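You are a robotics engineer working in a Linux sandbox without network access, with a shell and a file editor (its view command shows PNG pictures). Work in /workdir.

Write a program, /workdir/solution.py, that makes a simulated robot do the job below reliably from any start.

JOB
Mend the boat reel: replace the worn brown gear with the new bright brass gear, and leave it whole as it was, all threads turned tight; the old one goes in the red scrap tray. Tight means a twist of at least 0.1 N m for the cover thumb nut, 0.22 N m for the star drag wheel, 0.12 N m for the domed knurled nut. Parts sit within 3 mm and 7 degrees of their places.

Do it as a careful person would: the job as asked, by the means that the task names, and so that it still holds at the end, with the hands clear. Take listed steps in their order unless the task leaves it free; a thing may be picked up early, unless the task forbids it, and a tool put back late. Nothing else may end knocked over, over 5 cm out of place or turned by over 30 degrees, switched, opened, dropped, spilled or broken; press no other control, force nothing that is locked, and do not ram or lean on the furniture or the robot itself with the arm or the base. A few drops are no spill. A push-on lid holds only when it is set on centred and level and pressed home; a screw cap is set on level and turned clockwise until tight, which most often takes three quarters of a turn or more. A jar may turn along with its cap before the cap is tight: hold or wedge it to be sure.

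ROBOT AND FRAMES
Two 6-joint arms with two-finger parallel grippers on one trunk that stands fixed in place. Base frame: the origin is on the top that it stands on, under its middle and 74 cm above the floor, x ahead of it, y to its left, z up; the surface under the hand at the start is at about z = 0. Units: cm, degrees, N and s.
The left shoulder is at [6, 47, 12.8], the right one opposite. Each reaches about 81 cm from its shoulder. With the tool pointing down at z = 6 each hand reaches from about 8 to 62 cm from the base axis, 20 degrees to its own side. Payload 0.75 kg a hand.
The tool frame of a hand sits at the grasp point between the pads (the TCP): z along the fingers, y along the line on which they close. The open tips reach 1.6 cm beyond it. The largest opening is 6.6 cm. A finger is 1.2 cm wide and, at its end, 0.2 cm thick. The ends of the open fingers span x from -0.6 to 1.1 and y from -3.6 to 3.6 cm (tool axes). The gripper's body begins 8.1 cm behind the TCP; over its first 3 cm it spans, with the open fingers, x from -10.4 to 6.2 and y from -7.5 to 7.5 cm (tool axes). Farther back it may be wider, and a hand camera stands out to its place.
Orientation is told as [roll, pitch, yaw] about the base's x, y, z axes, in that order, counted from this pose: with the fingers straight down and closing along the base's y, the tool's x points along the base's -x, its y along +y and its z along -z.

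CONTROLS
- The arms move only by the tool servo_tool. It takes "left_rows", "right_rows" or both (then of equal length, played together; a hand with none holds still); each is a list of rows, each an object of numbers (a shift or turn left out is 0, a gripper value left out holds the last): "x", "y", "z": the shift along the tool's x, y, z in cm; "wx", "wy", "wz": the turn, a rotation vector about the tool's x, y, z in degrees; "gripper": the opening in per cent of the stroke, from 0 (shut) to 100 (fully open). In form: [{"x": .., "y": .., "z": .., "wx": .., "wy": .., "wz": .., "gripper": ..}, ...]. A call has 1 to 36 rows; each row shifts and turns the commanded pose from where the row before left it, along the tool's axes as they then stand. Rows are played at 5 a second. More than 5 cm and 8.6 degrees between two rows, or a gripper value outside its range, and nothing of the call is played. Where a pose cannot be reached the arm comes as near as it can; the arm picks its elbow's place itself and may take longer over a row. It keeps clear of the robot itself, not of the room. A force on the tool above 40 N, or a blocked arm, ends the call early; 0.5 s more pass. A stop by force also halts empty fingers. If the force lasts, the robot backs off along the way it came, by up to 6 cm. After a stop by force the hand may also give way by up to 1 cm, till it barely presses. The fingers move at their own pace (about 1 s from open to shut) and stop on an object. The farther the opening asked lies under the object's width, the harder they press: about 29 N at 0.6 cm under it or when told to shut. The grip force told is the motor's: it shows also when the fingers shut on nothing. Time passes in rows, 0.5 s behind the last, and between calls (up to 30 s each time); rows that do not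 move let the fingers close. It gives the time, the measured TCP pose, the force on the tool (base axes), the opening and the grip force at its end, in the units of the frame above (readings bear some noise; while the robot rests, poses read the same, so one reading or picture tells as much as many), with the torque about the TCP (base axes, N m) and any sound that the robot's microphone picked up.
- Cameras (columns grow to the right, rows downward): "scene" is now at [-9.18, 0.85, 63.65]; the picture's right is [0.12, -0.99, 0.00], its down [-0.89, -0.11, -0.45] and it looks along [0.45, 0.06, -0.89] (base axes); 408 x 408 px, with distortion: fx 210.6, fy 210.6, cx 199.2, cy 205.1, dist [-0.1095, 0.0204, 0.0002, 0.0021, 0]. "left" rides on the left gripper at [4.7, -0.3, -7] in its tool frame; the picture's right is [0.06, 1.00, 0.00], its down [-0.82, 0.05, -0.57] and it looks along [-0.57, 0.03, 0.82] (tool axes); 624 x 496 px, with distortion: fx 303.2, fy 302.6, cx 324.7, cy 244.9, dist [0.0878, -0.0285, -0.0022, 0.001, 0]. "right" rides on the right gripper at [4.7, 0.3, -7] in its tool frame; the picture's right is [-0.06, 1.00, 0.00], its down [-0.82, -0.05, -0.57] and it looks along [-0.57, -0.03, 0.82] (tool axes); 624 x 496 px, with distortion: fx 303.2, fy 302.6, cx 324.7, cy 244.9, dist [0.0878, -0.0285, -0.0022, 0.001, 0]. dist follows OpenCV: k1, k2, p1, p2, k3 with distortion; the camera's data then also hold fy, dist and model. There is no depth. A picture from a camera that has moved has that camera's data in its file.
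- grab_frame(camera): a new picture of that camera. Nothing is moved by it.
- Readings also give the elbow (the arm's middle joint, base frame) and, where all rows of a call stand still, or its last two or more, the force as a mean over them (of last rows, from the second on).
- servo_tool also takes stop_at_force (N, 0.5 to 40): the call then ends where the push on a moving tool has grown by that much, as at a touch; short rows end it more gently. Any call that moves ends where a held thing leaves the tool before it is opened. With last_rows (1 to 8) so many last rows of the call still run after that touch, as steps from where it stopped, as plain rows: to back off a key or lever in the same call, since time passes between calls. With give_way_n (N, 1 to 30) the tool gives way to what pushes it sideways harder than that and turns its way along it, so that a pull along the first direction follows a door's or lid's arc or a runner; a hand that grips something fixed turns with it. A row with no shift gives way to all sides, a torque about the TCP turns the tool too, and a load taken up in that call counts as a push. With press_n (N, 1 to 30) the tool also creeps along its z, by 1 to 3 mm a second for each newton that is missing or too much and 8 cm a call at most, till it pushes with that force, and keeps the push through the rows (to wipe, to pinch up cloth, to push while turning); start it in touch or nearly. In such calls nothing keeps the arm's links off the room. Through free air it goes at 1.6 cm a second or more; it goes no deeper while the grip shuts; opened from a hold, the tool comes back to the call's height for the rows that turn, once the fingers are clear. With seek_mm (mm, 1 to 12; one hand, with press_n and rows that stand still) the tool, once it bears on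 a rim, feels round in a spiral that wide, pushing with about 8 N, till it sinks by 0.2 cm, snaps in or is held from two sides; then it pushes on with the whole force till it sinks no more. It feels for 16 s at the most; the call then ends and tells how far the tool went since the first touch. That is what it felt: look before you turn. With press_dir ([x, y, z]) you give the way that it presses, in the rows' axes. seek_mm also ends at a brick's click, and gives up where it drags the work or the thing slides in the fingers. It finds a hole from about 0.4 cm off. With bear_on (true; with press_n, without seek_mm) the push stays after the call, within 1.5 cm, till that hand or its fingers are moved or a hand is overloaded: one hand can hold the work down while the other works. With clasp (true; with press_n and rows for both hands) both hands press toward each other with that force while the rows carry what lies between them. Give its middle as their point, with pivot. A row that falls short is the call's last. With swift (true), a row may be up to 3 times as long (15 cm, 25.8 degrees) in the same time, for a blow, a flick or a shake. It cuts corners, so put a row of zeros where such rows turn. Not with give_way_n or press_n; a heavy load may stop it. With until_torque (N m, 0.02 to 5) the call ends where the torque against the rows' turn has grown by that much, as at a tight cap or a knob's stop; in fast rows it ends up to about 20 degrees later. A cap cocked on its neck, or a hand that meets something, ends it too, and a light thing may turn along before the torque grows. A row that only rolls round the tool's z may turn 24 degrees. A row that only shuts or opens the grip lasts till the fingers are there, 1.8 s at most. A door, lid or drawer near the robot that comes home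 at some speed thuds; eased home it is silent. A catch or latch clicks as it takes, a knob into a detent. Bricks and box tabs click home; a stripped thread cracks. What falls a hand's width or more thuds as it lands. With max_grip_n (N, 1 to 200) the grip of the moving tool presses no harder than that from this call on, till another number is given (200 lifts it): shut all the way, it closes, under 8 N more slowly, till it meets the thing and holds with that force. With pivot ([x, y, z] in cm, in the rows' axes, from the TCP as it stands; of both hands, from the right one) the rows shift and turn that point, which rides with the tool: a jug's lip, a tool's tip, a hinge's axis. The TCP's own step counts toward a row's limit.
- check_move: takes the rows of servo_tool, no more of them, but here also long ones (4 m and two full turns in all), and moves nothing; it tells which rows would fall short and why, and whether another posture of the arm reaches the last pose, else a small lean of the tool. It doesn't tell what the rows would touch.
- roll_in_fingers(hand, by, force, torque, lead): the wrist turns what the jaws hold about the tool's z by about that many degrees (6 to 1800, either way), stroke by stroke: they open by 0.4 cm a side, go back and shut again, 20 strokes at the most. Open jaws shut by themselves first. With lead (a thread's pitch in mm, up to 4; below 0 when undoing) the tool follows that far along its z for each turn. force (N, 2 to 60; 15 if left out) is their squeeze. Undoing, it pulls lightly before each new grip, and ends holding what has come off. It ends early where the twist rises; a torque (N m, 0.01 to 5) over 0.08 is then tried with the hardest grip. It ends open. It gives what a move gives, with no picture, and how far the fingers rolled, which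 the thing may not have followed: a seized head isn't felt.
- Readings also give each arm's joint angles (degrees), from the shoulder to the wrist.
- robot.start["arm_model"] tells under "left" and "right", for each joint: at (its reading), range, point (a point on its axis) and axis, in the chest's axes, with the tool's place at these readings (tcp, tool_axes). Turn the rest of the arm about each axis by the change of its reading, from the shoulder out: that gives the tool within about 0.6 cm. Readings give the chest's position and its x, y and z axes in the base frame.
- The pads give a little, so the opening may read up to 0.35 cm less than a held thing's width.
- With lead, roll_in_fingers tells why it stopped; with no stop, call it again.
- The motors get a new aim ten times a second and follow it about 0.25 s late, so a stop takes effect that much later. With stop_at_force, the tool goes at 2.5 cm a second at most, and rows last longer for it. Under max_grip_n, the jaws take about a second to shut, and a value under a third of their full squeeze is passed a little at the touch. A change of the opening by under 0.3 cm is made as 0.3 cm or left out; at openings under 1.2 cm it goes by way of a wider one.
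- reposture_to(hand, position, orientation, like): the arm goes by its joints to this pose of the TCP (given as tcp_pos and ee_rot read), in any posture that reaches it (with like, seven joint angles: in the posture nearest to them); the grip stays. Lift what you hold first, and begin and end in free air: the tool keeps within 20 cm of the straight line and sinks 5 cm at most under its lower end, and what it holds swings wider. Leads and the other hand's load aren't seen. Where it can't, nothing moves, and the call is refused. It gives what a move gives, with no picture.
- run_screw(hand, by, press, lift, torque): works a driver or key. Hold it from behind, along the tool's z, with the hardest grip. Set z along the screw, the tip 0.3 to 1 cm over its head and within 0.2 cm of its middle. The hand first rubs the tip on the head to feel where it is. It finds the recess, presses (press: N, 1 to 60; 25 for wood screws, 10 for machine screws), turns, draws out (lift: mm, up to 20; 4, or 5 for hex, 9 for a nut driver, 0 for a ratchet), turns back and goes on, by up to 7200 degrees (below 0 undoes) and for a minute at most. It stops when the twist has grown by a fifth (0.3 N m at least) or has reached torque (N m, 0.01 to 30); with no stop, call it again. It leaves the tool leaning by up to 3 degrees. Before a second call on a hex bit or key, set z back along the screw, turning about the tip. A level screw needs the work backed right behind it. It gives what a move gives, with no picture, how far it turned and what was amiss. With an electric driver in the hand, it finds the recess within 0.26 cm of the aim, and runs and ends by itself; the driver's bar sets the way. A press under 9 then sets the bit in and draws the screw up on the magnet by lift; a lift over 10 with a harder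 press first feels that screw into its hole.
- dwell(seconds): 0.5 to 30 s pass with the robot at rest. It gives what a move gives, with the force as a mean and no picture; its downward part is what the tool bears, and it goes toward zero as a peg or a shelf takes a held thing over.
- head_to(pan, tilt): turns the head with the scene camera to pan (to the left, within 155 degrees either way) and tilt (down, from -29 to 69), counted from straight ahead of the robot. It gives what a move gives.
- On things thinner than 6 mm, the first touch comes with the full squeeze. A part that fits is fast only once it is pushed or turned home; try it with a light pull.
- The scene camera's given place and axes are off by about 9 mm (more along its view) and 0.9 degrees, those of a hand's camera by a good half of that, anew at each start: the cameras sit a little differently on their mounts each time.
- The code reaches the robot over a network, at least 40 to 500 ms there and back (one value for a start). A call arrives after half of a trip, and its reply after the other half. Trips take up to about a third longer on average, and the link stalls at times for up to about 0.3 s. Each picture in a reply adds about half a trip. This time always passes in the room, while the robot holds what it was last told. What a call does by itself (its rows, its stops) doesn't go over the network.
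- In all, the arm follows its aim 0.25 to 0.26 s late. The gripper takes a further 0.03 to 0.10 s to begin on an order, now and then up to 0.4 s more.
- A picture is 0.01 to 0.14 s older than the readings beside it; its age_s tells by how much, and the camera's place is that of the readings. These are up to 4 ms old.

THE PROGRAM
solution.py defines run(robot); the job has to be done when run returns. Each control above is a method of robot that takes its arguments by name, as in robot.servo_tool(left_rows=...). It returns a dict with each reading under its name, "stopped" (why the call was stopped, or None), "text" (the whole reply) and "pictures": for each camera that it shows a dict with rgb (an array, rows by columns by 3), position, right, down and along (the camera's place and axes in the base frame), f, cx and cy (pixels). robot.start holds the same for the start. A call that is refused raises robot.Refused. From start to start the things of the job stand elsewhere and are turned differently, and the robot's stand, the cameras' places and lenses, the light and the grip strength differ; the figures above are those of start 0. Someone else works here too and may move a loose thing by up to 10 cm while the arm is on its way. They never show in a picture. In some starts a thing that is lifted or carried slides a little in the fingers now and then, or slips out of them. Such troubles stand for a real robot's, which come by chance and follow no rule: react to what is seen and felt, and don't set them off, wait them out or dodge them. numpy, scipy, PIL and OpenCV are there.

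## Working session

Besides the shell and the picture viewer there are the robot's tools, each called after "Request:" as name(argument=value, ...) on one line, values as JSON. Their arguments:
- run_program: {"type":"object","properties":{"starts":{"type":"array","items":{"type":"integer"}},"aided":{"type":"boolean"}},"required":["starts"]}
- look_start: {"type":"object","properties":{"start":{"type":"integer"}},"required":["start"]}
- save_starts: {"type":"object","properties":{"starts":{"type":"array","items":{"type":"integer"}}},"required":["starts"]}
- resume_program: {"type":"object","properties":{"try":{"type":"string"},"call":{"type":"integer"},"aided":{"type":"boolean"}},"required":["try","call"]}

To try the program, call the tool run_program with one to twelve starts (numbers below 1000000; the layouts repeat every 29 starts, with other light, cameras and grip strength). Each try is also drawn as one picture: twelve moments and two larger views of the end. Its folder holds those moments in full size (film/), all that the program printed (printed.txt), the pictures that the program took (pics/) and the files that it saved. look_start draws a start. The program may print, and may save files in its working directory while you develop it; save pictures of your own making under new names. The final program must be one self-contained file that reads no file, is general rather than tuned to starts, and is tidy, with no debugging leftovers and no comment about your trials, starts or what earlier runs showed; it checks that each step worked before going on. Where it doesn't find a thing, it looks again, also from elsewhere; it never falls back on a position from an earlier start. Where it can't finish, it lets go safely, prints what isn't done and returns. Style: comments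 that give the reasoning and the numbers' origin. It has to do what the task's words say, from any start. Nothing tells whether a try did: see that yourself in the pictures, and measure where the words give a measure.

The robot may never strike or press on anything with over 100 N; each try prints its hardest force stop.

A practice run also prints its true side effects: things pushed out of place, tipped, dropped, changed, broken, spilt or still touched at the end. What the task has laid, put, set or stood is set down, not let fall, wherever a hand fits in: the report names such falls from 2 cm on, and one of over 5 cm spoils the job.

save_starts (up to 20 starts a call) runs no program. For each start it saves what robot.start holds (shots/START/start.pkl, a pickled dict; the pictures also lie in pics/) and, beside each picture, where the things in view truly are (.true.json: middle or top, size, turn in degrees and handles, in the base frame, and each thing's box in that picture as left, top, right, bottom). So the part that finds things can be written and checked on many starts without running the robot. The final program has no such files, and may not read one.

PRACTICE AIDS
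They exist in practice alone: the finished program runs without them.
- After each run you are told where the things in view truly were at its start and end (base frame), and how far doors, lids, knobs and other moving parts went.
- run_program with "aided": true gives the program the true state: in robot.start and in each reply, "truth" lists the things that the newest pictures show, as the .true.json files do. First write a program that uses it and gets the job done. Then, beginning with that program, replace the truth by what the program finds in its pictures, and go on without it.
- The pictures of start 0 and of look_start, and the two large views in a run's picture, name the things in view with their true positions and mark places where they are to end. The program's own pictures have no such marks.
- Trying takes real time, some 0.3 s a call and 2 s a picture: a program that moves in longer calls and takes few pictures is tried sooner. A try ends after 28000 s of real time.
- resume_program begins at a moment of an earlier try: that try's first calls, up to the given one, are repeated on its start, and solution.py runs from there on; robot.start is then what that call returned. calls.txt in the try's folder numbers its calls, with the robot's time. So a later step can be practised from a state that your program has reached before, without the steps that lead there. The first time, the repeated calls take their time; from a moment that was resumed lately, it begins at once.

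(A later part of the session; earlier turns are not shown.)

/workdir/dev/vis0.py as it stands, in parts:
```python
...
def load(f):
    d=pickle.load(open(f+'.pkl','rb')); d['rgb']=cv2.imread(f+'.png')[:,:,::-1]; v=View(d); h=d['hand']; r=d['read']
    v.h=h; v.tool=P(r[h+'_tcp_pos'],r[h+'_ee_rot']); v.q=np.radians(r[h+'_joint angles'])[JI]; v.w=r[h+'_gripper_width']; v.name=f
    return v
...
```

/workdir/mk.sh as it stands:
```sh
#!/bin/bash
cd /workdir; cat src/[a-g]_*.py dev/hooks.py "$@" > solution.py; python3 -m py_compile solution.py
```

```bash
cd /workdir && cat src/c_vision.py; cat dev/hooks.py dev/main.py dev/t_miss.py dev/embed.py dev/f5.py
```

```text
# ----------------------------------------------------------------------------
# Seeing: outlines of simple solids are fitted to the edges in a picture
# ----------------------------------------------------------------------------

# Limits of redness and yellowness (see View), wide enough for the cameras' colour casts.
NEUTRAL = (-0.08, 0.08, -0.1, 0.15)
TINTS = {"brass": (-0.02, 0.24, 0.18, 1), "brown": (0.02, 0.24, 0.08, 0.34), "maroon": (0.08, 1, -0.2, 0.15),
         "red": (0.2, 1, -0.2, 0.16), "steel": NEUTRAL, "white": NEUTRAL, "black": NEUTRAL,
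         "bench": (-0.2, 0.05, -0.1, 0.17), "anything": (-1, 1, -1, 1)}
TINTS["teeth"] = TINTS["brass"]
GREYS = ("steel", "white")
TOOTH = 0.314   # from one tooth of the new gear to the next (module 1)
BORDER = 70     # pixels; the farthest that an outline is slid


def circle(radius, middle=(0, 0), corners=32):
    angles = np.arange(corners) * 2 * np.pi / corners
    return np.c_[np.cos(angles), np.sin(angles)] * radius / np.cos(np.pi / corners) ** 0.5 + middle


def box(x0, x1, y0, y1):
    return np.array([[x0, y0], [x1, y0], [x1, y1], [x0, y1]], float)


class Solid:
    """A convex body between two level outlines, with sample points along its edges.

    `edges` names those worth looking for: b(ottom), t(op), s(ides). Small letters count
    where the edge is part of the silhouette, capitals also where it is a crease."""

    def __init__(self, stuff, z0, z1, low, high=None, edges="bts", per_side=1, per_upright=3):
        count = len(low)
        a = np.c_[low, np.full(count, z0)]
        b = np.c_[low if high is None else high, np.full(count, z1)]
        next_a, next_b = np.roll(a, -1, 0), np.roll(b, -1, 0)
        sides, up = unit(np.cross(next_a - a + next_b - b, b - a)), np.tile([0, 0, 1.0], (count, 1))
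        self.stuff, self.corners = stuff, np.vstack([a, b])
        self.normals = np.vstack([sides, [0, 0, 1], [0, 0, -1]])
        self.reach = np.r_[(sides * a).sum(1), z1, -z0]
        rows = [np.zeros((0, 13))]     # point, direction, the two faces' normals, crease flag
        for key, p, q, one, other, n in (("b", a, next_a, sides, -up, per_side),
                                         ("t", b, next_b, sides, up, per_side),
                                         ("s", a, b, sides, np.roll(sides, 1, 0), per_upright)):
            if key in edges.lower():
                rows += [np.c_[p + t * (q - p), unit(q - p), one, other, np.full(count, key.upper() in edges)]
                         for t in (np.arange(n) + 0.5) / n]
        self.samples = np.vstack(rows)

    def moved(self, m):
        new = object.__new__(Solid)
        new.stuff, new.corners, new.normals = self.stuff, apply(m, self.corners), self.normals @ m[:3, :3].T
        new.reach = self.reach + new.normals @ m[:3, 3]
        turned = (self.samples[:, :12].reshape(-1, 3) @ m[:3, :3].T).reshape(-1, 12)
        new.samples = np.c_[turned[:, :3] + m[:3, 3], turned[:, 3:], self.samples[:, 12]]
        return new

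    def gaps(self, points):
        """About how far the points lie outside the body."""
        return (points @ self.normals.T - self.reach).max(1)

    def entry(self, eye, rays, shrink=0.0):
        """How far along each ray the body begins (infinite for a miss)."""
        slope = rays @ self.normals.T
        at = (self.reach - shrink - self.normals @ eye) / np.where(np.abs(slope) < 1e-9, 1e-9, slope)
        enter, leave = np.where(slope < 0, at, -1e9).max(1), np.where(slope >= 0, at, 1e9).min(1)
        return np.where((enter < leave) & (leave > 0), enter, np.inf)


def placed(solids, m):
    return [solid.moved(m) for solid in solids]


class View:
    """One picture, with its lens and the channels in which edges are sought."""

    def __init__(self, picture):
        self.focal = np.array([picture["f"], picture.get("fy", picture["f"])])
        self.centre = np.array([picture["cx"], picture["cy"]])
        self.bend = np.array(picture.get("dist", np.zeros(5)), float)
        self.place = pose(picture["position"], nearest_rotation(
            np.c_[picture["right"], picture["down"], picture["along"]]))
        self.screens = []
        self.rgb = cv2.GaussianBlur(np.asarray(picture["rgb"], np.float32), (0, 0), 0.7)
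        self.size = np.array(self.rgb.shape[1::-1])
        r, g, b = self.rgb.transpose(2, 0, 1)
        # These two ratios ignore shadows; only the green bench has a negative redness.
        self.redness, self.yellowness = (r - g) / (r + g + 20), (g - b) / (g + b + 20)
        # Scaled so that a slope of 1 a pixel stands clear of the grain in every channel.
        self.channels = np.dstack([2.5 * np.sqrt(g + 10), 0.6 * (r - g), 0.25 * (g - b), 200 * self.redness])
        self.maps, self.colours = None, {}
        # Grey things are 0.04 redder than the bench, unless glare has whitened it.
        self.light = g / np.percentile(g[::4, ::4], 75)
        bright = self.light > 0.7
        bench = np.percentile(cv2.blur(self.redness, (5, 5))[bright][::9], 20)
        self.washed_out = np.median(g[bright][::9]) > 235
        self.least_grey = -1 if self.washed_out else min(bench + 0.02, 0.005)

    def pixel(self, points):
        depth = np.maximum(points[..., 2], 0.3)
        x, y = np.clip(points[..., 0] / depth, -1.5, 1.5), np.clip(points[..., 1] / depth, -1.3, 1.3)
        (k1, k2, p1, p2, _), r2 = self.bend, x * x + y * y
        gain = 1 + r2 * (k1 + k2 * r2)
        return self.centre + self.focal * np.stack([x * gain + 2 * p1 * x * y + p2 * (r2 + 2 * x * x),
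                                                    y * gain + p1 * (r2 + 2 * y * y) + 2 * p2 * x * y], -1)

    def ray(self, pixels):
        pixels = np.array(pixels, float)
        rays = np.concatenate([(pixels - self.centre) / self.focal, np.ones_like(pixels[..., :1])], -1)
        for _ in range(12):
            rays[..., :2] += (pixels - self.pixel(rays)) / self.focal
        return rays

    def shows(self, pixels, margin=4):
        return ((pixels > margin) & (pixels < self.size - 1 - margin)).all(-1)

    def where(self, points):
        """The pixels of points in the base frame."""
        return self.pixel(apply(inv(self.place), points))

    def sees(self, points, margin=4):
        points = apply(inv(self.place), points)
        hidden = [screen.entry(np.zeros(3), points, -0.1) < 1 for screen in self.screens]
        return self.shows(self.pixel(points), margin) & (points[:, 2] > 1) & ~np.any(hidden, 0)

    def colour_map(self, stuff):
        if stuff not in self.colours:
            (r0, r1, y0, y1), red, yellow = TINTS[stuff], self.redness, self.yellowness
            right = (r0 < red) & (red < r1) & (y0 < yellow) & (yellow < y1)
            if stuff in GREYS:
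                right &= cv2.blur(red, (3, 3)) > self.least_grey
            if stuff == "black":
                right &= self.light < 0.5
            self.colours[stuff] = np.pad(right.astype(np.float32), BORDER, "edge")
        return self.colours[stuff]

    def tinted(self, stuff, pixels):
        return lookup(self.colour_map(stuff), pixels.reshape(-1, 1, 2) + BORDER).reshape(pixels.shape[:-1]) > 0.5

    def glares(self, pixels):
        return lookup(self.rgb, pixels[None])[0].min(1) > 245

    def share(self, stuff, points):
        """Which share of these points, as far as they are seen, has that colour."""
        points = points[self.sees(points)]
        return float(self.tinted(stuff, self.where(points)).mean()) if len(points) else np.nan

    def slopes(self, pixels, normals, radius):
        """The channels' slopes across each edge point, at every half pixel within the radius."""
        steps = np.arange(-radius - 1.5, radius + 1.51, 0.5)
        across = pixels[:, None] + steps[:, None] * normals[:, None]
        along = (normals[:, ::-1] * [1, -1])[:, None]
        values = sum(lookup(self.channels, across + k * along) for k in (-1, 0, 1)) / 3
        return steps[2:-2], (values[:, 4:] - values[:, :-4]) / 2

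    def ripple(self, pixels, normals, steps, teeth):
        """At the same steps: how strongly the picture swings along the edge, once a tooth."""
        across = pixels[:, None] + steps[:, None] * normals[:, None]
        wave = sum(np.exp(2j * np.pi * t) * np.cos(np.pi * t / 2) ** 2
                   * lookup(self.channels, across + t * teeth[:, None]) for t in np.arange(-5, 6) / 6)
        return np.linalg.norm(wave[..., :3], axis=2) / 2

    def edge_maps(self):
        """For eight directions, and then for any: is there such an edge within two pixels?"""
        if self.maps is None:
            dy, dx = np.gradient(cv2.GaussianBlur(self.channels, (0, 0), 1.0), axis=(0, 1))
            weight = np.float32([1, 1, 1, 0.3])
            xx, xy, yy = (dx * dx) @ weight, (dx * dy) @ weight, (dy * dy) @ weight
            edges = []
            for angle in np.arange(8) * np.pi / 8:
                c, s = float(np.cos(angle)), float(np.sin(angle))
                along = np.abs(c * c * xx + 2 * c * s * xy + s * s * yy)
                edges.append(np.sqrt(np.abs(xx + yy - along)) - 2 * np.sqrt(along))
            edges.append(np.sqrt(xx + yy) - 0.5)
            widened = [cv2.dilate(np.clip(edge / 1.5, 0, 1), np.ones((3, 3))) for edge in edges]
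            self.maps = [np.pad(cv2.GaussianBlur(edge, (0, 0), 1.5), BORDER) for edge in widened]
        return self.maps


def lookup(image, pixels):
    pixels = pixels.astype(np.float32)
    return cv2.remap(image, pixels[..., 0], pixels[..., 1], cv2.INTER_LINEAR, borderMode=cv2.BORDER_REPLICATE)


def best_peak(steps, strength, merit):
    """Place (to a fraction of a pixel) and height of each row's best local maximum."""
    peaks = np.zeros_like(strength)
    peaks[:, 1:-1] = (strength[:, 1:-1] >= strength[:, :-2]) & (strength[:, 1:-1] > strength[:, 2:])
    best, rows = np.clip((peaks * merit).argmax(1), 1, len(steps) - 2), np.arange(len(strength))
    a, b, c = (strength[rows, best + k] for k in (-1, 0, 1))
    return steps[best] + 0.25 * np.clip((a - c) / (a - 2 * b + c - 1e-6), -1, 1), b * peaks[rows, best]


class Outline:
    """The edge points of some solids that a camera can see; m takes them to its frame.

    `screens` are other solids, in the camera's frame, that may hide them."""

    def __init__(self, view, m, solids, screens):
        self.view = view
        table = np.vstack([solid.samples for solid in solids])
        stuff = np.concatenate([np.full(len(solid.samples), solid.stuff) for solid in solids])
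        eye, seen = inv(m)[:3, 3], apply(m, table[:, :3])
        rays = table[:, :3] - eye
        one, other = (table[:, 6:9] * rays).sum(1) < 0, (table[:, 9:12] * rays).sum(1) < 0
        rim = one != other
        use = np.flatnonzero((rim | one & (table[:, 12] > 0)) & view.shows(view.pixel(seen)) & (seen[:, 2] > 1))
        rays = rays[use]
        out = unit(np.cross(rays, table[use, 3:6]))
        out *= np.sign((out * (table[use, 6:9] + table[use, 9:12])).sum(1))[:, None]
        bodies = list(solids) + placed(screens, inv(m))
        # An edge with the same stuff just beyond it (2.5 pixels out) does not show.
        beside = rays + out * np.linalg.norm(rays, axis=1)[:, None] * 2.5 / view.focal[0]
        hits = np.array([body.entry(eye, beside) for body in bodies])
        backdrop = np.where(np.isfinite(hits.min(0)), np.array([b.stuff for b in bodies])[hits.argmin(0)], "")
        keep = np.min([body.entry(eye, rays, 0.02) for body in bodies], 0) > 1
        keep &= ~rim[use] | (backdrop != stuff[use])
        self.index = use[keep]
        self.points, self.stuff, self.rim = table[self.index, :3], stuff[self.index], rim[self.index]
        self.along = unit(np.cross(rays[keep], out[keep]))
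        # Steel mirrors the bench, so its colour is checked only where there is little else to go by.
        tinted = np.isin(self.stuff, list(TINTS))
        telling = tinted & ~np.isin(self.stuff, GREYS)
        self.probes = np.flatnonzero(telling if telling.sum() > 20 else tinted)

    def drawn(self, m):
        """Pixels and outward normals."""
        pixels = self.view.pixel(apply(m, self.points))
        along = unit(self.view.pixel(apply(m, self.points + 0.01 * self.along)) - pixels)
        return pixels, along[:, ::-1] * [1, -1]

    def teeth(self, m):
        """Which points lie on teeth big enough to show, and a tooth's step in the picture."""
        step = self.view.pixel(apply(m, self.points + TOOTH * self.along)) - self.view.pixel(apply(m, self.points))
        shown = (self.stuff == "teeth") & (np.linalg.norm(step, axis=1) > 4.5)
        return shown, step[shown]

    def tint(self, m):
        """The share of the outline that has the right colour just inside it. Much in the room is
        grey, so a grey rim counts only where it stands out against something else."""
        view, (pixels, normals) = self.view, self.drawn(m)
        inside, outside = pixels - 2.5 * normals, pixels + 3.5 * normals
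        greener = np.subtract(*lookup(view.redness, np.array([inside, outside]))) > 0.02
        dull = np.isin(self.stuff, GREYS) & self.rim & view.tinted("steel", outside) & ~view.glares(outside) & ~greener
        right = [(view.tinted(stuff, inside) & ~dull)[self.stuff == stuff] for stuff in set(self.stuff[self.probes])]
        return float(np.concatenate(right).mean()) if right else 0.0

    def matches(self, m, radius):
        """The nearest clear edge to each point, its normal and a weight."""
        pixels, normals = self.drawn(m)
        steps, slopes = self.view.slopes(pixels, normals, radius)
        # The cream stand differs from the bench by hue alone, and a shadow runs beside it.
        strength = np.where((self.stuff == "cream")[:, None], np.maximum(-slopes[..., 3], 0),
                            np.linalg.norm(slopes[..., :3], axis=2))
        shown, teeth = self.teeth(m)
        if shown.any():
            strength[shown] = self.view.ripple(pixels[shown], normals[shown], steps, teeth)
        merit = np.minimum(strength, 6) * np.exp(-(steps / radius) ** 2)
        shift, height = best_peak(steps, strength, merit)
        return pixels + shift[:, None] * normals, normals, np.clip(height - 0.6, 0, 1)


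def slide(view, m, solids, screens, radius):
    """Slide the outline over the picture; gives the pose that fits best and its score."""
    outline = Outline(view, m, solids, screens)
    pixels, normals = outline.drawn(m)
    if len(pixels) < 12:
        return m, 0.0
    radius = min(int(radius), BORDER)
    span = 2 * radius + 1

    def total(images, points):
        corners = np.round(points).astype(int) + BORDER - radius
        return sum(image[y:y + span, x:x + span] for image, (x, y) in zip(images, corners))

    kinds = np.round(np.arctan2(normals[:, 0], -normals[:, 1]) * 8 / np.pi).astype(int) % 8
    kinds[outline.teeth(m)[0]] = 8
    score = total([view.edge_maps()[kind] for kind in kinds], pixels)
    probes = outline.probes[::3]
    tinted = total(map(view.colour_map, outline.stuff[probes]), (pixels - 2.5 * normals)[probes])
    score *= np.minimum(1, 0.3 + tinted / max(len(probes), 1))
    y, x = np.unravel_index(score.argmax(), score.shape)
    before, after = unit(view.ray(pixels.mean(0) + np.array([[0, 0], [x - radius, y - radius]])))
    return pose(axes=rot(np.cross(before, after))) @ m, score.max() / (len(pixels) + 10)


class Fit:
    """Refines the pose m of some solids in the camera's frame, by robust least squares.

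    `expected` is the pose known beforehand, `doubt` its spread along and about the solids'
    own axes (cm, degrees). `quality` is the share of the outline that lies on an edge; where
    glare has whitened the picture, a missing edge counts less. `evidence` adds the colour and the
    outline's length, and counts holes and hubs threefold: they tell which way up a part lies."""

    def __init__(self, view, m, solids, screens, expected, doubt, radii=(7, 5, 3, 2, 2)):
        prior = np.diag(np.r_[doubt[:3], np.radians(doubt[3:])] ** -2.0)
        self.m, self.quality, self.tint, self.evidence, self.firmness = m, 0.0, 0.0, 0.0, prior
        for radius in radii:
            outline = Outline(view, m, solids, screens)
            if len(outline.points) < 12:
                return
            targets, normals, weight = outline.matches(m, radius)
            for _ in range(4):
                pixels = view.pixel(apply(m, outline.points))
                miss = ((pixels - targets) * normals).sum(1)
                jac = 1e4 * np.stack([((view.pixel(apply(m @ from_six(1e-4 * axis), outline.points)) - pixels)
                                       * normals).sum(1) for axis in np.eye(6)], 1)
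                # Neighbouring points share their errors, so each counts a quarter.
                trust = 0.25 * weight / (1 + (miss / (0.35 * radius)) ** 2) ** 2
                self.firmness = jac.T @ (trust[:, None] * jac) + prior
                pull = jac.T @ (trust * miss) + prior @ to_six(inv(expected) @ m)
                m = m @ from_six(-np.linalg.solve(self.firmness, pull))
        good = (weight > 0.3) & (np.abs(miss) < 1.2)
        self.good, self.outline = good, outline  #D
        counted, marks = 1 - 0.65 * (~good & view.glares(pixels)), 1 + 2 * np.isin(outline.stuff, ("ring", "hub"))
        self.m, self.quality, self.tint = m, good.sum() / counted.sum(), outline.tint(m)
        self.evidence = marks @ good / (marks @ counted + 30) * min(1, self.tint + 0.3)


# The straight edges of a finger's silhouette, in the tool's frame with y counted from the
# jaw (triangulated from pictures at several openings): ends, and the stretch that is used.
FINGER_EDGES = [((1.94, 2.159, -3.25), (1.0, 0.126, 1.35), np.linspace(0.2, 0.94, 16)),
                ((0.945, -0.053, 1.35), (0.045, -0.053, 1.35), np.linspace(0.2, 0.8, 5)),
                ((0.045, -0.055, 1.35), (-1.98, 0.516, -4.25), np.linspace(0.05, 0.85, 20))]


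@lru_cache
def finger_solids(opening):
    """The fingers and their carriers, a little oversize, for what they hide."""
    solids = []
    for side in (1, -1):
        def cut(x0, x1, y0, y1):
            return box(x0, x1, *sorted([side * (opening / 2 + y0), side * (opening / 2 + y1)]))
        solids += [Solid("black", -4.25, 1.45, cut(-2.2, 2.2, 0.42, 2.7), cut(-0.05, 1.1, -0.12, 0.25), ""),
                   Solid("black", -6.3, -4.15, cut(-2.6, 3.1, 0.45, 4), cut(-2.2, 2.8, 0.45, 4), "")]
    return solids


def finger_outline(view, mount, opening):
    """Points of both fingers' edges in the camera's frame, and their outward normals."""
    points = np.vstack([np.add(a, t[:, None] * np.subtract(b, a)) for a, b, t in FINGER_EDGES])
    along = np.vstack([np.tile(unit(np.subtract(b, a)), (len(t), 1)) for a, b, t in FINGER_EDGES])
    points, mirror = points + [0, opening / 2, 0], np.array([1, -1, 1])
    points, along = np.vstack([points * mirror, points]), np.vstack([along * mirror, -along])
    seen = apply(inv(mount), points)
    along = unit(view.pixel(apply(inv(mount), points + 0.01 * along)) - view.pixel(seen))
    return seen, along[:, ::-1] * [1, -1]


def find_mount(views, openings, mount):
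    """The camera's true pose on the hand, from the black fingers at several openings."""
    ticks = np.arange(-1.8, 1.81, 0.2)     # over three times the stated error of the mount
    grid = np.stack(np.meshgrid(ticks, ticks, ticks), -1).reshape(-1, 3)
    for shifts, gap in ((grid, 9), (grid / 5, 3)):
        score = 0
        for view, opening in zip(views, openings):
            points, normals = finger_outline(view, mount, opening)
            pixels = view.pixel(points - (shifts @ mount[:3, :3])[:, None])
            light = np.log(cv2.GaussianBlur(view.rgb.max(2), (0, 0), gap / 2.5) + 20)
            score += (lookup(light, pixels + gap * normals) - lookup(light, pixels - gap * normals)).sum(1)
        mount = pose(shifts[score.argmax()]) @ mount
    for radius in (8, 4, 3):
        found = []
        for view, opening in zip(views, openings):
            points, normals = finger_outline(view, mount, opening)
            pixels = view.pixel(points)
            steps, slopes = view.slopes(pixels, normals, radius)
            rise = slopes[..., 0] * lookup(view.channels[..., 0], pixels[:, None] + steps[:, None] * normals[:, None])
            shift, height = best_peak(steps, rise, rise)
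            found.append((pixels + shift[:, None] * normals, normals, (height > 15) & view.shows(pixels, 6)))

        def misses(x):     # the camera's pose, then the error of each opening (0.5 mm or so)
            parts = [((view.pixel(finger_outline(view, mount @ from_six(x[:6]), opening + slack)[0]) - targets)
                      * normals).sum(1)[usable]
                     for view, opening, slack, (targets, normals, usable) in zip(views, openings, x[6:], found)]
            return np.concatenate(parts + [np.repeat(x[6:], 40) * 4])

        best = least_squares(misses, np.zeros(6 + len(views)), loss="cauchy", f_scale=radius / 5)
        mount = mount @ from_six(best.x[:6])
    return mount, float(np.mean(np.abs(best.fun) < 1))


import pickle, time
np.set_printoptions(precision=2,suppress=True,linewidth=200)
LOG=None; NPIC=[0]; NCALL=[0]
def log(*a):
    global LOG
    if LOG is None: LOG=open('log.txt','w')
    print(f'[{NCALL[0]}]',*a,file=LOG); LOG.flush()
def d6(M): return np.r_[M[:3,3],np.degrees(rotvec(M))]
def err6(a,G): return np.r_[a.pose[:3,3]-G[:3,3],np.degrees(rotvec(a.pose@inv(G)))]
def extra(r): return ' | '.join(l for l in r['text'].split('\n') if not l.startswith(('left_','right_','time','chest','head','left joints','right joints','taken','stops so far')))
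class Spy:
    def __init__(s,r): s.r=r; s.start=r.start; s.Refused=r.Refused; s.truth=r.start.get('truth'); s.pic=None
    def __getattr__(s,n):
        def f(**k):
            r=getattr(s.r,n)(**k); NCALL[0]+=1
            if n=='grab_frame': s.truth=r.get('truth'); s.pic=r['pictures'][k['camera']]
            e=extra(r)[:90] if n=='check_move' and 'short' in r['text'] else '' if n=='check_move' else extra(r)
            if e: log('   >>',n,{a:b for a,b in k.items() if 'rows' not in a},e)
            return r
        return f
_look=Hand.look
def look(s):
    v=_look(s); p=s.robot.pic; v.name=f'p{NCALL[0]:04d}'; v.raw=p['rgb']
    d={k:x for k,x in p.items() if k!='rgb'}; d.update(truth=s.robot.truth,side=s.side,joints=s.joints,offsets=s.offsets,mount=s.mount,place=v.place,width=s.width,tool=s.pose,reel=getattr(s,'reel',None))
    pickle.dump(d,open(v.name+'.pkl','wb')); cv2.imwrite(v.name+'.png',p['rgb'][:,:,::-1])
    return v
Hand.look=look
def tr(a,*names): return [(t['name'][:9],t['centre'],t['yaw'],t['tilt']) for t in a.robot.truth or [] if 'centre' in t and any(n in t['name'] for n in names)]
def sh(a,tag):
    m=inv(a.reel)@a.pose if getattr(a,'reel',None) is not None else a.pose
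    log(tag,'t',a.reply['time'],m[:3,3],'tilt',np.degrees(m[:2,2]),'yaw %.1f'%yaw_of(m),'F',a.read('wrist_force'),'Tz',a.read('wrist_torque')[2],'w',a.width,a.read('gripper_force'))
REC=[]
_play=Arm.play
def play(s,path,opening=None,**k):
    q0=s.joints.copy(); a0=s.aim.copy(); r=_play(s,path,opening,**k)
    m,J=s.forward(s.joints,True); J=J.copy(); J[:3]/=100
    w=np.r_[s.read('wrist_force'),s.read('wrist_torque')]
    REC.append(dict(n=NCALL[0],side=s.side,t=s.reply['time'],q0=q0,a0=a0,path=np.array(path),q=s.joints.copy(),w=w,tau=J.T@w,J=J,m=m,stopped=r,k=k,opening=opening,width=s.width,tag=TAG[0]))
    return r
TAG=['']
Arm.play=play
def dump(): pickle.dump(REC,open('rec.pkl','wb'))
import base64,zlib
def save_state(name,**objs):
    keep={}
    for k,o in objs.items(): keep[k]={a:b for a,b in o.__dict__.items() if a not in('robot','reply')} if hasattr(o,'__dict__') else o
    keep['n']=NCALL[0]; pickle.dump(keep,open(f'state_{name}.pkl','wb')); log('CHECKPOINT',name); dump()
def load_hand(robot,d):
    h=object.__new__(Hand); h.__dict__.update(d); h.robot=robot; h.reply=robot.start
    h.limits=Hand(robot.first,h.side).limits if 0 else np.radians(np.array([[-175,175],[-104,70],[2,178],[-175,175],[9,126],[-175,175]])+[6,-6])
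    if 'senses' not in d:
        h.frame=pose(); h.senses=k=np.array([1,1,1,1,1,h.sign]); h.axes=h.axes*k[:,None]
        for n in('zero','joints','aim','pushed','offsets'): setattr(h,n,getattr(h,n)*k)
    return h
KEYS={'domed nut':'domed','handle':'twin','star drag wheel':'star','spacer sleeve':'sleeve','far thumb nut':'thumb','near thumb nut':'thumb','cover':'case','worn gear':'worn','new gear':'bright'}
def truth(job,part): return 'TRUE '+' '.join(f"{t['centre']} y{t['yaw']:.0f} t{t['tilt']}" for t in job.robot.truth or [] if 'centre' in t and KEYS[part.name] in t['name'])
PEEK=[False]
def peek(job,part):
    if not PEEK[0]: return ''
    return job.hand.look().name+' '+truth(job,part)
def TWISTS(part): return [1.5*part.tight]*2
def save_job(job,k):
    H=[{a:b for a,b in h.__dict__.items() if a not in('robot','reply')} for h in job.hands]
    o=job.overview
    pickle.dump(dict(H=H,hand=job.hands.index(job.hand),parts=[(p.where,p.pose) for p in job.parts],undone=[p.undone for p in job.parts],reel=job.reel,tray=job.tray,err=job.scene_error,bare=o.bare,foreign=o.foreign,k=k,n=NCALL[0]),open(f'state_{k}.pkl','wb')); log('CHECKPOINT',k,'t',job.hand.reply['time']); dump()
def load_job(robot,S):
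    job=Job(robot); job.hands=[load_hand(robot,h) for h in S['H']]; job.hand=job.hands[S['hand']]; NCALL[0]=S['n']
    for p,x,u in zip(job.parts,S['parts'],S.get('undone',[0]*9)): p.is_at(*x); p.undone=u
    job.reel,job.tray,job.scene_error=S['reel'],S['tray'],S['err']; job.overview=object.__new__(Overview); job.overview.bare,job.overview.foreign=S['bare'],S['foreign']; return job
LAST=99
def run(robot):
    robot=Spy(robot)
    if 'STATE_BYTES' in globals(): S=pickle.loads(STATE_BYTES); job=load_job(robot,S); k0=S['k']
    else: job=Job(robot); job.find_reel(); k0=0
    try:
        for k,(step,part) in list(enumerate(job.plan()))[k0:LAST]:
            save_job(job,k); log('STEP',step.__name__,part.name); job.do(step,part)
        save_job(job,k+1); job.leave(); log('DONE'); print('DONE')
    except Exception as t: import traceback; log(traceback.format_exc()); log('GAVE UP',t); print('GAVE UP',t)
    finally: dump()
BIAS=[None]; DONE=set(); ON=[pose()]
_see=Job.see_reel; _put=Job.put_on
def see(s):
    s.hand.reel=s.hand.reel@inv(ON[0]); ON[0]=pose(); v=_see(s)
    if BIAS[0] is not None: ON[0]=pose(BIAS[0]); s.hand.reel=s.hand.reel@ON[0]
    return v
def put(s,part):
    if part.name not in DONE: DONE.add(part.name); BIAS[0]=MISS; log('BIASED')
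    try: return _put(s,part)
    finally: BIAS[0]=None; s.hand.reel=s.hand.reel@inv(ON[0]); ON[0]=pose()
Job.see_reel=see; Job.put_on=put
MISS=(0.1,0.5,0)
import sys,base64,zlib,pickle
b=open(sys.argv[1],'rb').read()
open('/workdir/solution.py','a').write(f"\nSTATE_BYTES=zlib.decompress(base64.b64decode({base64.b64encode(zlib.compress(b))!r}))\n")
exec(open('/workdir/dev/lib.py').read())
import json
for run in sorted(sum((glob.glob(f'runs/{r}_start*') for r in sys.argv[1:]),[])):
    fs=sorted(glob.glob(run+'/pics/*_scene.png'),key=lambda f:int(os.path.basename(f).split('_')[0]))[1:3]
    row=[]
    for f in fs:
        d=json.load(open(f[:-4]+'.json')); d['rgb']=cv2.imread(f)[:,:,::-1]; o=Overview(View(d))
        _,_,sz,mid=cv2.connectedComponentsWithStats((~o.bare).astype(np.uint8)); A=sz[:,4]*CELL**2
        P=[(CELLS[0,0,:2]+[x*CELL,y*CELL],a) for (y,x),a in zip(mid,A) if a<25]
        row.append(' '.join(f'({p[0]:.0f},{p[1]:.0f}):{a:.1f}' for p,a in P if -9<p[0]<38 and abs(p[1])<40))
    print(run[5:],' || '.join(row))
```

```bash
cd /workdir && ls runs | tail -20; ls runs/083_start2120 | grep -v "^p[0-9]" ; df -h /workdir | tail -1; nproc
```

```text
079_start2105
079_start2106
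079_start2107
079_start2108
080_start3001
080_start3002
080_start3003
080_start3004
080_start3005
080_start3006
080_start3007
080_start3008
080_start3009
080_start3010
081_start3004
082_start2117
082_start2120
082_start2122
082_start2126
083_start2120
calls.txt
film
film.png
log.txt
pics
printed.txt
rec.pkl
solution.py
state_10.pkl
state_11.pkl
state_9.pkl
/dev/vda        252G  8.6G   73G  11% /
2
```

```bash
cd /workdir && sed -i 's/middles\[(0.7 < areas) \& (areas < 20)\]/middles[areas < 20]/' src/f_bench.py && grep -n "areas" src/f_bench.py && grep -n "CHECKPOINT" runs/083_start2120/log.txt && awk '/CHECKPOINT 11/{f=1} f' runs/083_start2120/log.txt | head -30 | cut -c1-220; sed -n 1015,1035p runs/083_start2120/calls.txt | cut -c1-150; ./mk.sh dev/main.py; python3 dev/embed.py runs/083_start2120/state_11.pkl
```

```text
43:        areas = sizes[:, cv2.CC_STAT_AREA] * CELL ** 2
44:        return [CELLS[0, 0] + [x * CELL, y * CELL, 0] for y, x in middles[areas < 20]]
1:[626] CHECKPOINT 9 t 910.1
62:[866] CHECKPOINT 10 t 1208.8
116:[1022] CHECKPOINT 11 t 1440.2
[1022] CHECKPOINT 11 t 1440.2
[1022] STEP mount far thumb nut
[1024] easiest 4.2 0 0
[1026] onbench p1026 far thumb nut 0.66 [ 8.19 26.14  0.66] lean 0 TRUE [8.3, 26.1, 0.7] y-69 t0 [19.9, 3.8, 11.3] y49 t0
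[1027] easiest 2.0 0 115
[1029] onbench p1029 far thumb nut 0.03 [12.11 26.09  0.7 ] lean 0 TRUE [9.2, 33.1, 0.7] y-82 t0 [19.9, 3.8, 11.3] y49 t0
[1029] TROUBLE the far thumb nut is not where it was
[1035] search far thumb nut p1035 [(0.78, array([ 4.5 , 17.63,  1.41]), 90)] TRUE [9.4, 34.4, 0.7] y-82 t0 [19.9, 3.8, 11.3] y49 t0
[1037] easiest 4.0 0 0
[1039] onbench p1039 far thumb nut 0.53 [ 4.15 18.35  0.97] lean 90 TRUE [9.4, 34.4, 0.7] y-82 t0 [19.9, 3.8, 11.3] y49 t0
[1040] easiest 42.6 45 74
[1042] onbench p1042 far thumb nut 0.48 [11.29 18.52  1.04] lean 90 TRUE [9.4, 34.4, 0.7] y-82 t0 [19.9, 3.8, 11.3] y49 t0
[1043] easiest 37.3 15 -28
[1046] onbench p1046 far thumb nut 0.29 [11.2  17.57  1.55] lean 95 TRUE [9.4, 34.4, 0.7] y-82 t0 [19.9, 3.8, 11.3] y49 t0
[1046] TROUBLE the far thumb nut is not where it was
[1052] search far thumb nut p1052 [(0.6, array([ 4.76, 20.51,  0.41]), 0)] TRUE [9.4, 34.4, 0.7] y-82 t0 [19.9, 3.8, 11.3] y49 t0
[1056] search far thumb nut p1056 [(0.6, array([ 4.76, 20.51,  0.41]), 0)] TRUE [9.4, 34.4, 0.7] y-82 t0 [19.9, 3.8, 11.3] y49 t0
[1060] search far thumb nut p1060 [(0.6, array([ 4.76, 20.51,  0.41]), 0)] TRUE [9.4, 34.4, 0.7] y-82 t0 [19.9, 3.8, 11.3] y49 t0
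[1063] search far thumb nut scene [(0.63, array([24.78,  9.25,  1.41]), 90)] TRUE [9.4, 34.4, 0.7] y-82 t0 [19.9, 3.8, 11.3] y49 t0
[1065] easiest 5.4 0 -30
[1067] onbench p1067 far thumb nut 0.23 [24.    8.58  2.18] lean 90 TRUE [9.4, 34.4, 0.7] y-82 t0 [19.9, 3.8, 11.3] y49 t0
[1067] TROUBLE the far thumb nut is not where it was
[1073] search far thumb nut p1073 [(0.61, array([26.09, -5.4 ,  1.41]), 90)] TRUE [9.4, 34.4, 0.7] y-82 t0 [19.9, 3.8, 11.3] y49 t0
[1077] search far thumb nut p1077 [(0.65, array([21.87,  7.38,  2.16]), 90)] TRUE [9.4, 34.4, 0.7] y-82 t0 [19.9, 3.8, 11.3] y49 t0
[1080] easiest 8.8 0 0
[1082] onbench p1082 far thumb nut 0.49 [19.19  3.1  13.03] lean 90 TRUE [9.4, 34.4, 0.7] y-82 t0 [19.9, 3.8, 11.3] y49 t0
[1083] easiest 22.6 0 -76
[1085] onbench p1085 far thumb nut 0.34 [18.77  3.65 12.86] lean 72 TRUE [9.4, 34.4, 0.7] y-82 t0 [19.9, 3.8, 11.3] y49 t0
[1085] TROUBLE the far thumb nut is not where it was
[1091] onpin p1091 far thumb nut 0.22 [ 0.   -0.    1.58 -0.06  0.75 -0.  ] TRUE [9.4, 34.4, 0.7] y-82 t0 [19.9, 3.8, 11.3] y49 t0
1015 1429.6 s servo_tool
1016 1430.7 s servo_tool
1017 1432.2 s servo_tool
1018 1433.5 s servo_tool
1019 1437.2 s servo_tool
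1020 1438.3 s servo_tool
1021 1440.2 s servo_tool
1022 1440.4 s grab_frame
1023 1442.1 s servo_tool
1024 1442.3 s check_move
1025 1446.7 s servo_tool
1026 1446.8 s grab_frame
1027 1447.5 s check_move
1028 1451.8 s servo_tool
1029 1452.0 s grab_frame
1030 1453.4 s servo_tool
1031 1457.6 s servo_tool
1032 1458.3 s check_move
1033 1459.2 s servo_tool
1034 1461.5 s servo_tool
1035 1461.7 s grab_frame
```

Request:
resume_program(try="083_start2120", call=1022, aided=true)

```text
start 2120: the program ran to its end; ended at 1464 s after 15 calls; force stops 0; side effects: none; picture: runs/084_start2120/film.png
truly, at the start (base frame, cm): bright brass gear middle [20.4, -16.9, 1.6], turned -31.0 degrees; gear case cover middle [22.0, 1.0, 9.9], turned -90.0 degrees; twin knob handle middle [22.0, -0.3, 15.6], turned -90.0 degrees; cover thumb nut middle [24.1, 3.8, 11.3], turned -90.0 degrees; cover thumb nut middle [19.9, 3.8, 11.3], turned -90.0 degrees; star drag wheel middle [22.0, -0.5, 13.2], turned -90.0 degrees; domed knurled nut middle [22.0, -0.3, 15.3], turned -90.0 degrees; red scrap tray top [21.3, 18.0, 0.4], turned -90.0 degrees; red scrap tray middle [21.3, 18.0, 1.1], turned -90.0 degrees; yellow parts board middle [22.9, -22.3, 0.9], turned -91.0 degrees; leaflet middle [53.4, 1.3, 13.3], turned -92.0 degrees; surf reel spool middle [30.8, 38.8, 3.0], turned -90.0 degrees; clutch hood middle [20.3, 38.5, 1.7], turned -90.0 degrees; white parts board middle [27.2, 45.0, 0.8], turned -90.0 degrees
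truly, at the end (base frame, cm): bright brass gear middle [22.0, -0.3, 9.6], turned -24.0 degrees; gear case cover middle [12.1, 29.6, 1.5], turned -129.0 degrees; white spacer sleeve middle [3.0, 35.7, 1.2], turned -137.0 degrees; twin knob handle middle [3.3, 15.7, 1.7], turned -110.0 degrees; cover thumb nut middle [8.3, 26.1, 0.7], turned -69.0 degrees; cover thumb nut middle [-1.2, 19.1, 0.7], turned -76.0 degrees; star drag wheel middle [11.5, 19.6, 0.5], turned 88.0 degrees; domed knurled nut middle [12.5, 13.8, 0.8], turned -63.0 degrees; worn brown gear middle [22.0, 18.9, 1.2], turned -93.0 degrees; red scrap tray top [21.3, 18.0, 0.4], turned -90.0 degrees; leaflet middle [55.7, 64.0, 13.3], turned -90.0 degrees; surf reel spool middle [30.8, 38.9, 3.0], turned -90.0 degrees; surf reel rotor middle [30.6, 50.6, 3.7], turned -90.0 degrees; leaflet middle [53.4, 1.3, 13.3], turned -92.0 degrees; white parts board middle [27.1, 45.1, 0.8], turned -90.0 degrees; yellow parts board middle [22.9, -22.3, 0.9], turned -91.0 degrees
GAVE UP row 9 steps farther than a row can; nothing moved
```

```bash
cd /workdir && cut -c1-220 runs/084_start2120/log.txt; tail -22 runs/084_start2120/calls.txt; cat runs/084_start2120/printed.txt
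```

```text
[1022] CHECKPOINT 11 t 1442.6
[1022] STEP mount far thumb nut
[1024] easiest 4.3 0 0
[1026] onbench p1026 far thumb nut 0.0 0.31 [ 8.12 26.14  0.69] lean 0 TRUE [8.3, 26.1, 0.7] y-69 t0 [-1.2, 19.1, 0.7] y-76 t0
[1026] TROUBLE the far thumb nut is not where it was
[1032] search far thumb nut p1032 [] TRUE [8.3, 26.1, 0.7] y-69 t0 [-1.2, 19.1, 0.7] y-76 t0
[1034] TROUBLE row 4 steps farther than a row can; nothing moved
[1035] Traceback (most recent call last):
  File "solution.py", line 1924, in do
    self.search(part)
    ~~~~~~~~~~~^^^^^^
  File "solution.py", line 1418, in search
    for count, view in enumerate(self.search_views(part)):
                       ~~~~~~~~~^^^^^^^^^^^^^^^^^^^^^^^^^
  File "solution.py", line 1380, in search_views
    hand.travel(goal)
    ~~~~~~~~~~~^^^^^^
  File "solution.py", line 328, in travel
    stopped = self.move(*self.way_to(goal), roll=roll)
  File "solution.py", line 311, in move
    return self.play(self.path_to(*map(self.within_reach, goals), **pace))
           ~~~~~~~~~^^^^^^^^^^^^^^^^^^^^^^^^^^^^^^^^^^^^^^^^^^^^^^^^^^^^^^
  File "solution.py", line 1981, in play
    q0=s.joints.copy(); a0=s.aim.copy(); r=_play(s,path,opening,**k)
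                                           ~~~~~^^^^^^^^^^^^^^^^^^^^
  File "solution.py", line 275, in play
    self.take(self.robot.servo_tool(**{f"{self.side}_rows": rows}, **options))
              ~~~~~~~~~~~~~~~~~~~~~^^^^^^^^^^^^^^^^^^^^^^^^^^^^^^^^^^^^^^^^^^
  File "solution.py", line 1961, in f
    r=getattr(s.r,n)(**k); NCALL[0]+=1
           ~~~~~~~~~~~~^^
Refused: row 4 steps farther than a row can; nothing moved

During handling of the above exception, another exception occurred:

Traceback (most recent call last):
  File "solution.py", line 2023, in run
    save_job(job,k); log('STEP',step.__name__,part.name); job.do(step,part)
                                                          ~~~~~~^^^^^^^^^^^
  File "solution.py", line 1928, in do
    self.recover(part)
    ~~~~~~~~~~~~^^^^^^
  File "solution.py", line 1917, in recover
    hand.move(backed(hand.pose, 1.5), backed(hand.pose, 3), *hand.way_up(backed(hand.pose, 3)), step=1)
    ~~~~~~~~~^^^^^^^^^^^^^^^^^^^^^^^^^^^^^^^^^^^^^^^^^^^^^^^^^^^^^^^^^^^^^^^^^^^^^^^^^^^^^^^^^^^^^^^^^^
  File "solution.py", line 311, in move
    return self.play(self.path_to(*map(self.within_reach, goals), **pace))
           ~~~~~~~~~^^^^^^^^^^^^^^^^^^^^^^^^^^^^^^^^^^^^^^^^^^^^^^^^^^^^^^
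  File "solution.py", line 1981, in play
    q0=s.joints.copy(); a0=s.aim.copy(); r=_play(s,path,opening,**k)
                                           ~~~~~^^^^^^^^^^^^^^^^^^^^
  File "solution.py", line 275, in play
    self.take(self.robot.servo_tool(**{f"{self.side}_rows": rows}, **options))
              ~~~~~~~~~~~~~~~~~~~~~^^^^^^^^^^^^^^^^^^^^^^^^^^^^^^^^^^^^^^^^^^
  File "solution.py", line 1961, in f
    r=getattr(s.r,n)(**k); NCALL[0]+=1
Refused: row 9 steps farther than a row can; nothing moved

[1035] GAVE UP row 9 steps farther than a row can; nothing moved
1014 1423.6 s servo_tool
1015 1428.1 s servo_tool
1016 1429.4 s servo_tool
1017 1430.9 s servo_tool
1018 1435.4 s servo_tool
1019 1439.1 s servo_tool
1020 1440.5 s servo_tool
1021 1442.4 s servo_tool
1022 1442.6 s grab_frame
1023 1444.0 s servo_tool
1024 1444.2 s check_move
1025 1448.9 s servo_tool
1026 1449.1 s grab_frame
1027 1450.2 s servo_tool
1028 1453.5 s servo_tool
1029 1454.2 s check_move
1030 1455.1 s servo_tool
1031 1460.1 s servo_tool
1032 1460.3 s grab_frame
1033 1461.6 s check_move
1034 1462.6 s servo_tool
1035 1463.7 s servo_tool
GAVE UP row 9 steps farther than a row can; nothing moved
```

View /workdir/runs/084_start2120/film.png

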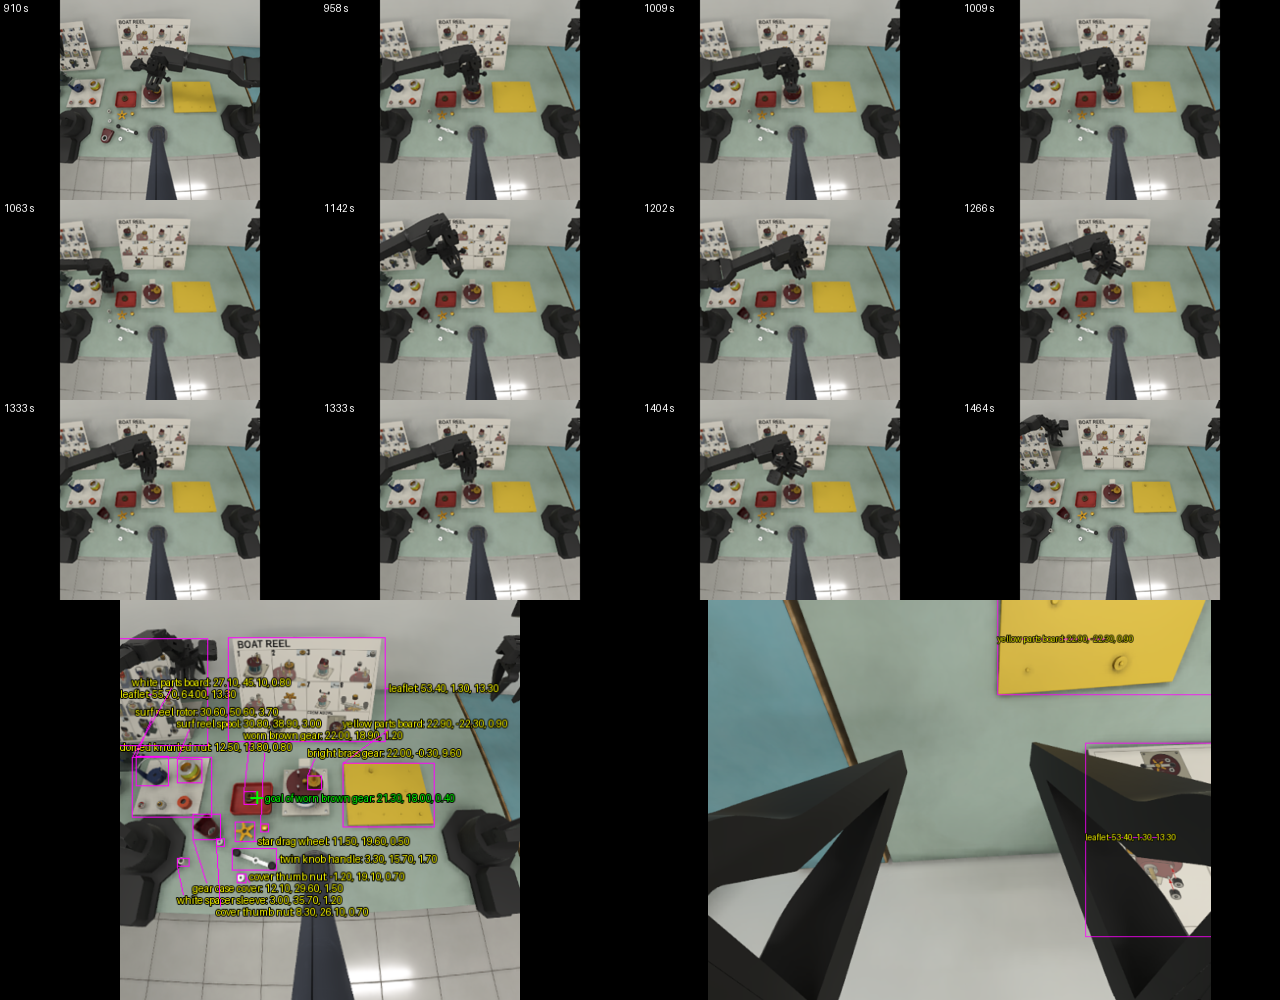

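```bash
cd /workdir && cat dev/t_search.py dev/t_drop.py dev/sum.py; ls dev; python3 - <<'E'
import pickle,glob,numpy as np
for f in sorted(glob.glob('runs/08[23]_*/rec.pkl')+glob.glob('runs/079_*/rec.pkl')):
    R=pickle.load(open(f,'rb'))
    d=np.array([np.degrees(np.abs(r['path'][-1]-r['q'])) for r in R if not r['stopped']])
    print(f,d.max(0).round(1))
E
```

```text
exec(open('/workdir/dev/lib.py').read())
import re,time
KEYS={'domed nut':'domed','handle':'twin','star drag wheel':'star','spacer sleeve':'sleeve','far thumb nut':'thumb','near thumb nut':'thumb','cover':'case','worn gear':'worn','new gear':'bright'}
P={p.name:p for p in reel_parts()}
for run in sys.argv[1:]:
  for d in glob.glob(f'runs/{run}'):
    seen=0
    for l in open(d+'/log.txt'):
        m=re.match(r'\[\d+\] search (.*) (p\d+) ',l)
        if not m: continue
        seen+=1
        if seen>14 or 'cover' in m[1]: continue
        part=P[m[1]]; part.tumbled=True; v=load(d+'/'+m[2]); reel=v.d['reel']
        tiles=CELLS[::6,::6].reshape(-1,3)+[0,0,.4]
        for solid in placed(FRAME,reel):
            tops=np.c_[tiles[:,:2],np.full(len(tiles),solid.corners[:,2].max())]
            tiles=np.where((solid.gaps(tops)<0.05)[:,None],np.maximum(tiles,tops),tiles)
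        v.screens=v.screens+placed(FRAME,inv(v.place)@reel); t=time.time()
        F=sightings_of(part,v,tiles,(spacing(CELLS,0)>7)&(spacing(CELLS,(15,0,0))<33)); T=np.array([t['centre'] for t in v.d['truth'] if 'centre' in t and KEYS[part.name] in t['name']]+[[99,99,0]])
        out=[]
        for s,g in F:
            c=apply(g,part.middle)
            if all(spacing(c,o[1])>2 for o in out): out.append((s,c,lean_of(g)))
        print(d[5:],m[2],part.name[:8],f'{time.time()-t:.1f}s',len(T)-1,' | '.join(f"{s:.2f} {c[0]:.0f},{c[1]:.0f} L{l:.0f} {'OK' if spacing(T,c).min()<2.2 else 'x'}" for s,c,l in out[:3]))
def true_of(job,part,near):
    c=[t for t in job.robot.truth or [] if 'centre' in t and KEYS[part.name] in t['name']]
    return min(c,key=lambda t:spacing(np.array(t['centre']),near)) if c else None
def run(robot):
    robot=Spy(robot); S=pickle.loads(STATE_BYTES); job=load_job(robot,S); hand=job.hand
    for h in (5,10,17):
      for part in job.stack+[job.worn]:
        if part.where!='bench': continue
        try:
            job.pick_up(part); p=hand.pose[:3,3].copy()
            hand.move(raised(hand.pose,h-1.5)); hand.grip(hand.width+0.4); hand.grip(STROKE); part.is_at('bench',raised(hand.pose@part.pose,-h))
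            hand.look(); t=true_of(job,part,p)
            log('DROP',part.name,h,None if t is None else (np.array(t['centre'])-p*[1,1,0],t['tilt']))
            if t is None or t['tilt']>20: part.is_at('lost',part.pose)
            else: job.see_on_bench(part,5)
        except Trouble as e:
            log('DROP trouble',part.name,e); job.recover(part); part.is_at('lost',part.pose)
    save_job(job,'end')
import sys,glob,re,os
for d in sorted(sum([glob.glob('/workdir/runs/'+a+'_start*') for a in sys.argv[1:]],[]),key=lambda d:(d.split('_')[0],int(d.split('start')[-1]))):
    if not os.path.exists(d+'/log.txt'): print(d,'no log'); continue
    L=open(d+'/log.txt').read().split('\n')
    print('==',d.split('/')[-1],L[0].split()[2],L[-2][:100]); last=None; n=0; shown=0
    for l in L:
        if re.search('TROUBLE|heard|left the tool|out of reach|force on|was blocked',l):
            l=re.sub(r'\s+>> \w+ \{.*?\}','',l).replace('; the commanded pose is now the measured one','')
            k=re.sub(r'[\d.]+','',l)
            if k!=last and shown<9: print('  ',l[:130]); shown+=1
            last=k
ba.py
ba0.py
base0.py
base1.py
covers.py
crop.py
curves.py
depth.py
e1.py
e2.py
e3.py
e4.py
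e5.py
e6.py
ed.py
edge0.py
embed.py
f1.py
f2.py
f3.py
f4.py
f5.py
fing.py
g1.py
g2.py
g3.py
hooks.py
inhand.py
kin0.py
leads.py
lg.py
lib.py
m1.py
m2.py
main.py
main_short.py
mont.py
plot.py
poses.pkl
r1.py
r2.py
r3.py
reel0.py
s1.py
s2.py
s3.py
s4.py
sum.py
t_check.py
t_drop.py
t_foreign.py
t_handle.py
t_lean.py
t_locate.py
t_miss.py
t_pad.py
t_right.py
t_search.py
t_shape.py
t_shots.py
t_tight.py
tr.py
vis0.py
x0.py
x1.py
x2.py
x3.py
x4.py
x5.py
x6.py
x7.py
x8.py
x9.py
runs/079_start2101/rec.pkl [1.7 2.2 2.3 1.4 1.7 6.5]
runs/079_start2102/rec.pkl [1.4 2.8 1.4 1.2 1.3 5.9]
runs/079_start2103/rec.pkl [1.4 2.6 2.  1.8 1.5 6.9]
runs/079_start2104/rec.pkl [1.2 2.9 3.1 1.3 1.7 7. ]
runs/079_start2105/rec.pkl [1.2 2.4 1.9 0.9 1.5 7.8]
runs/079_start2106/rec.pkl [1.6 3.  2.1 1.5 1.3 6.2]
runs/079_start2107/rec.pkl [2.3 2.8 2.3 1.6 1.9 5.9]
runs/079_start2108/rec.pkl [1.9 2.3 2.4 2.  1.7 6.9]
runs/082_start2117/rec.pkl [1.7 2.4 1.9 1.5 1.7 6.9]
runs/082_start2120/rec.pkl [1.6 2.7 2.3 1.4 1.3 6.2]
runs/082_start2122/rec.pkl [1.5 2.9 2.7 1.3 1.6 6.7]
runs/082_start2126/rec.pkl [1.3 2.3 1.9 1.3 1.6 6.6]
runs/083_start2120/rec.pkl [1.4 2.8 2.1 1.9 1.7 2.7]
```

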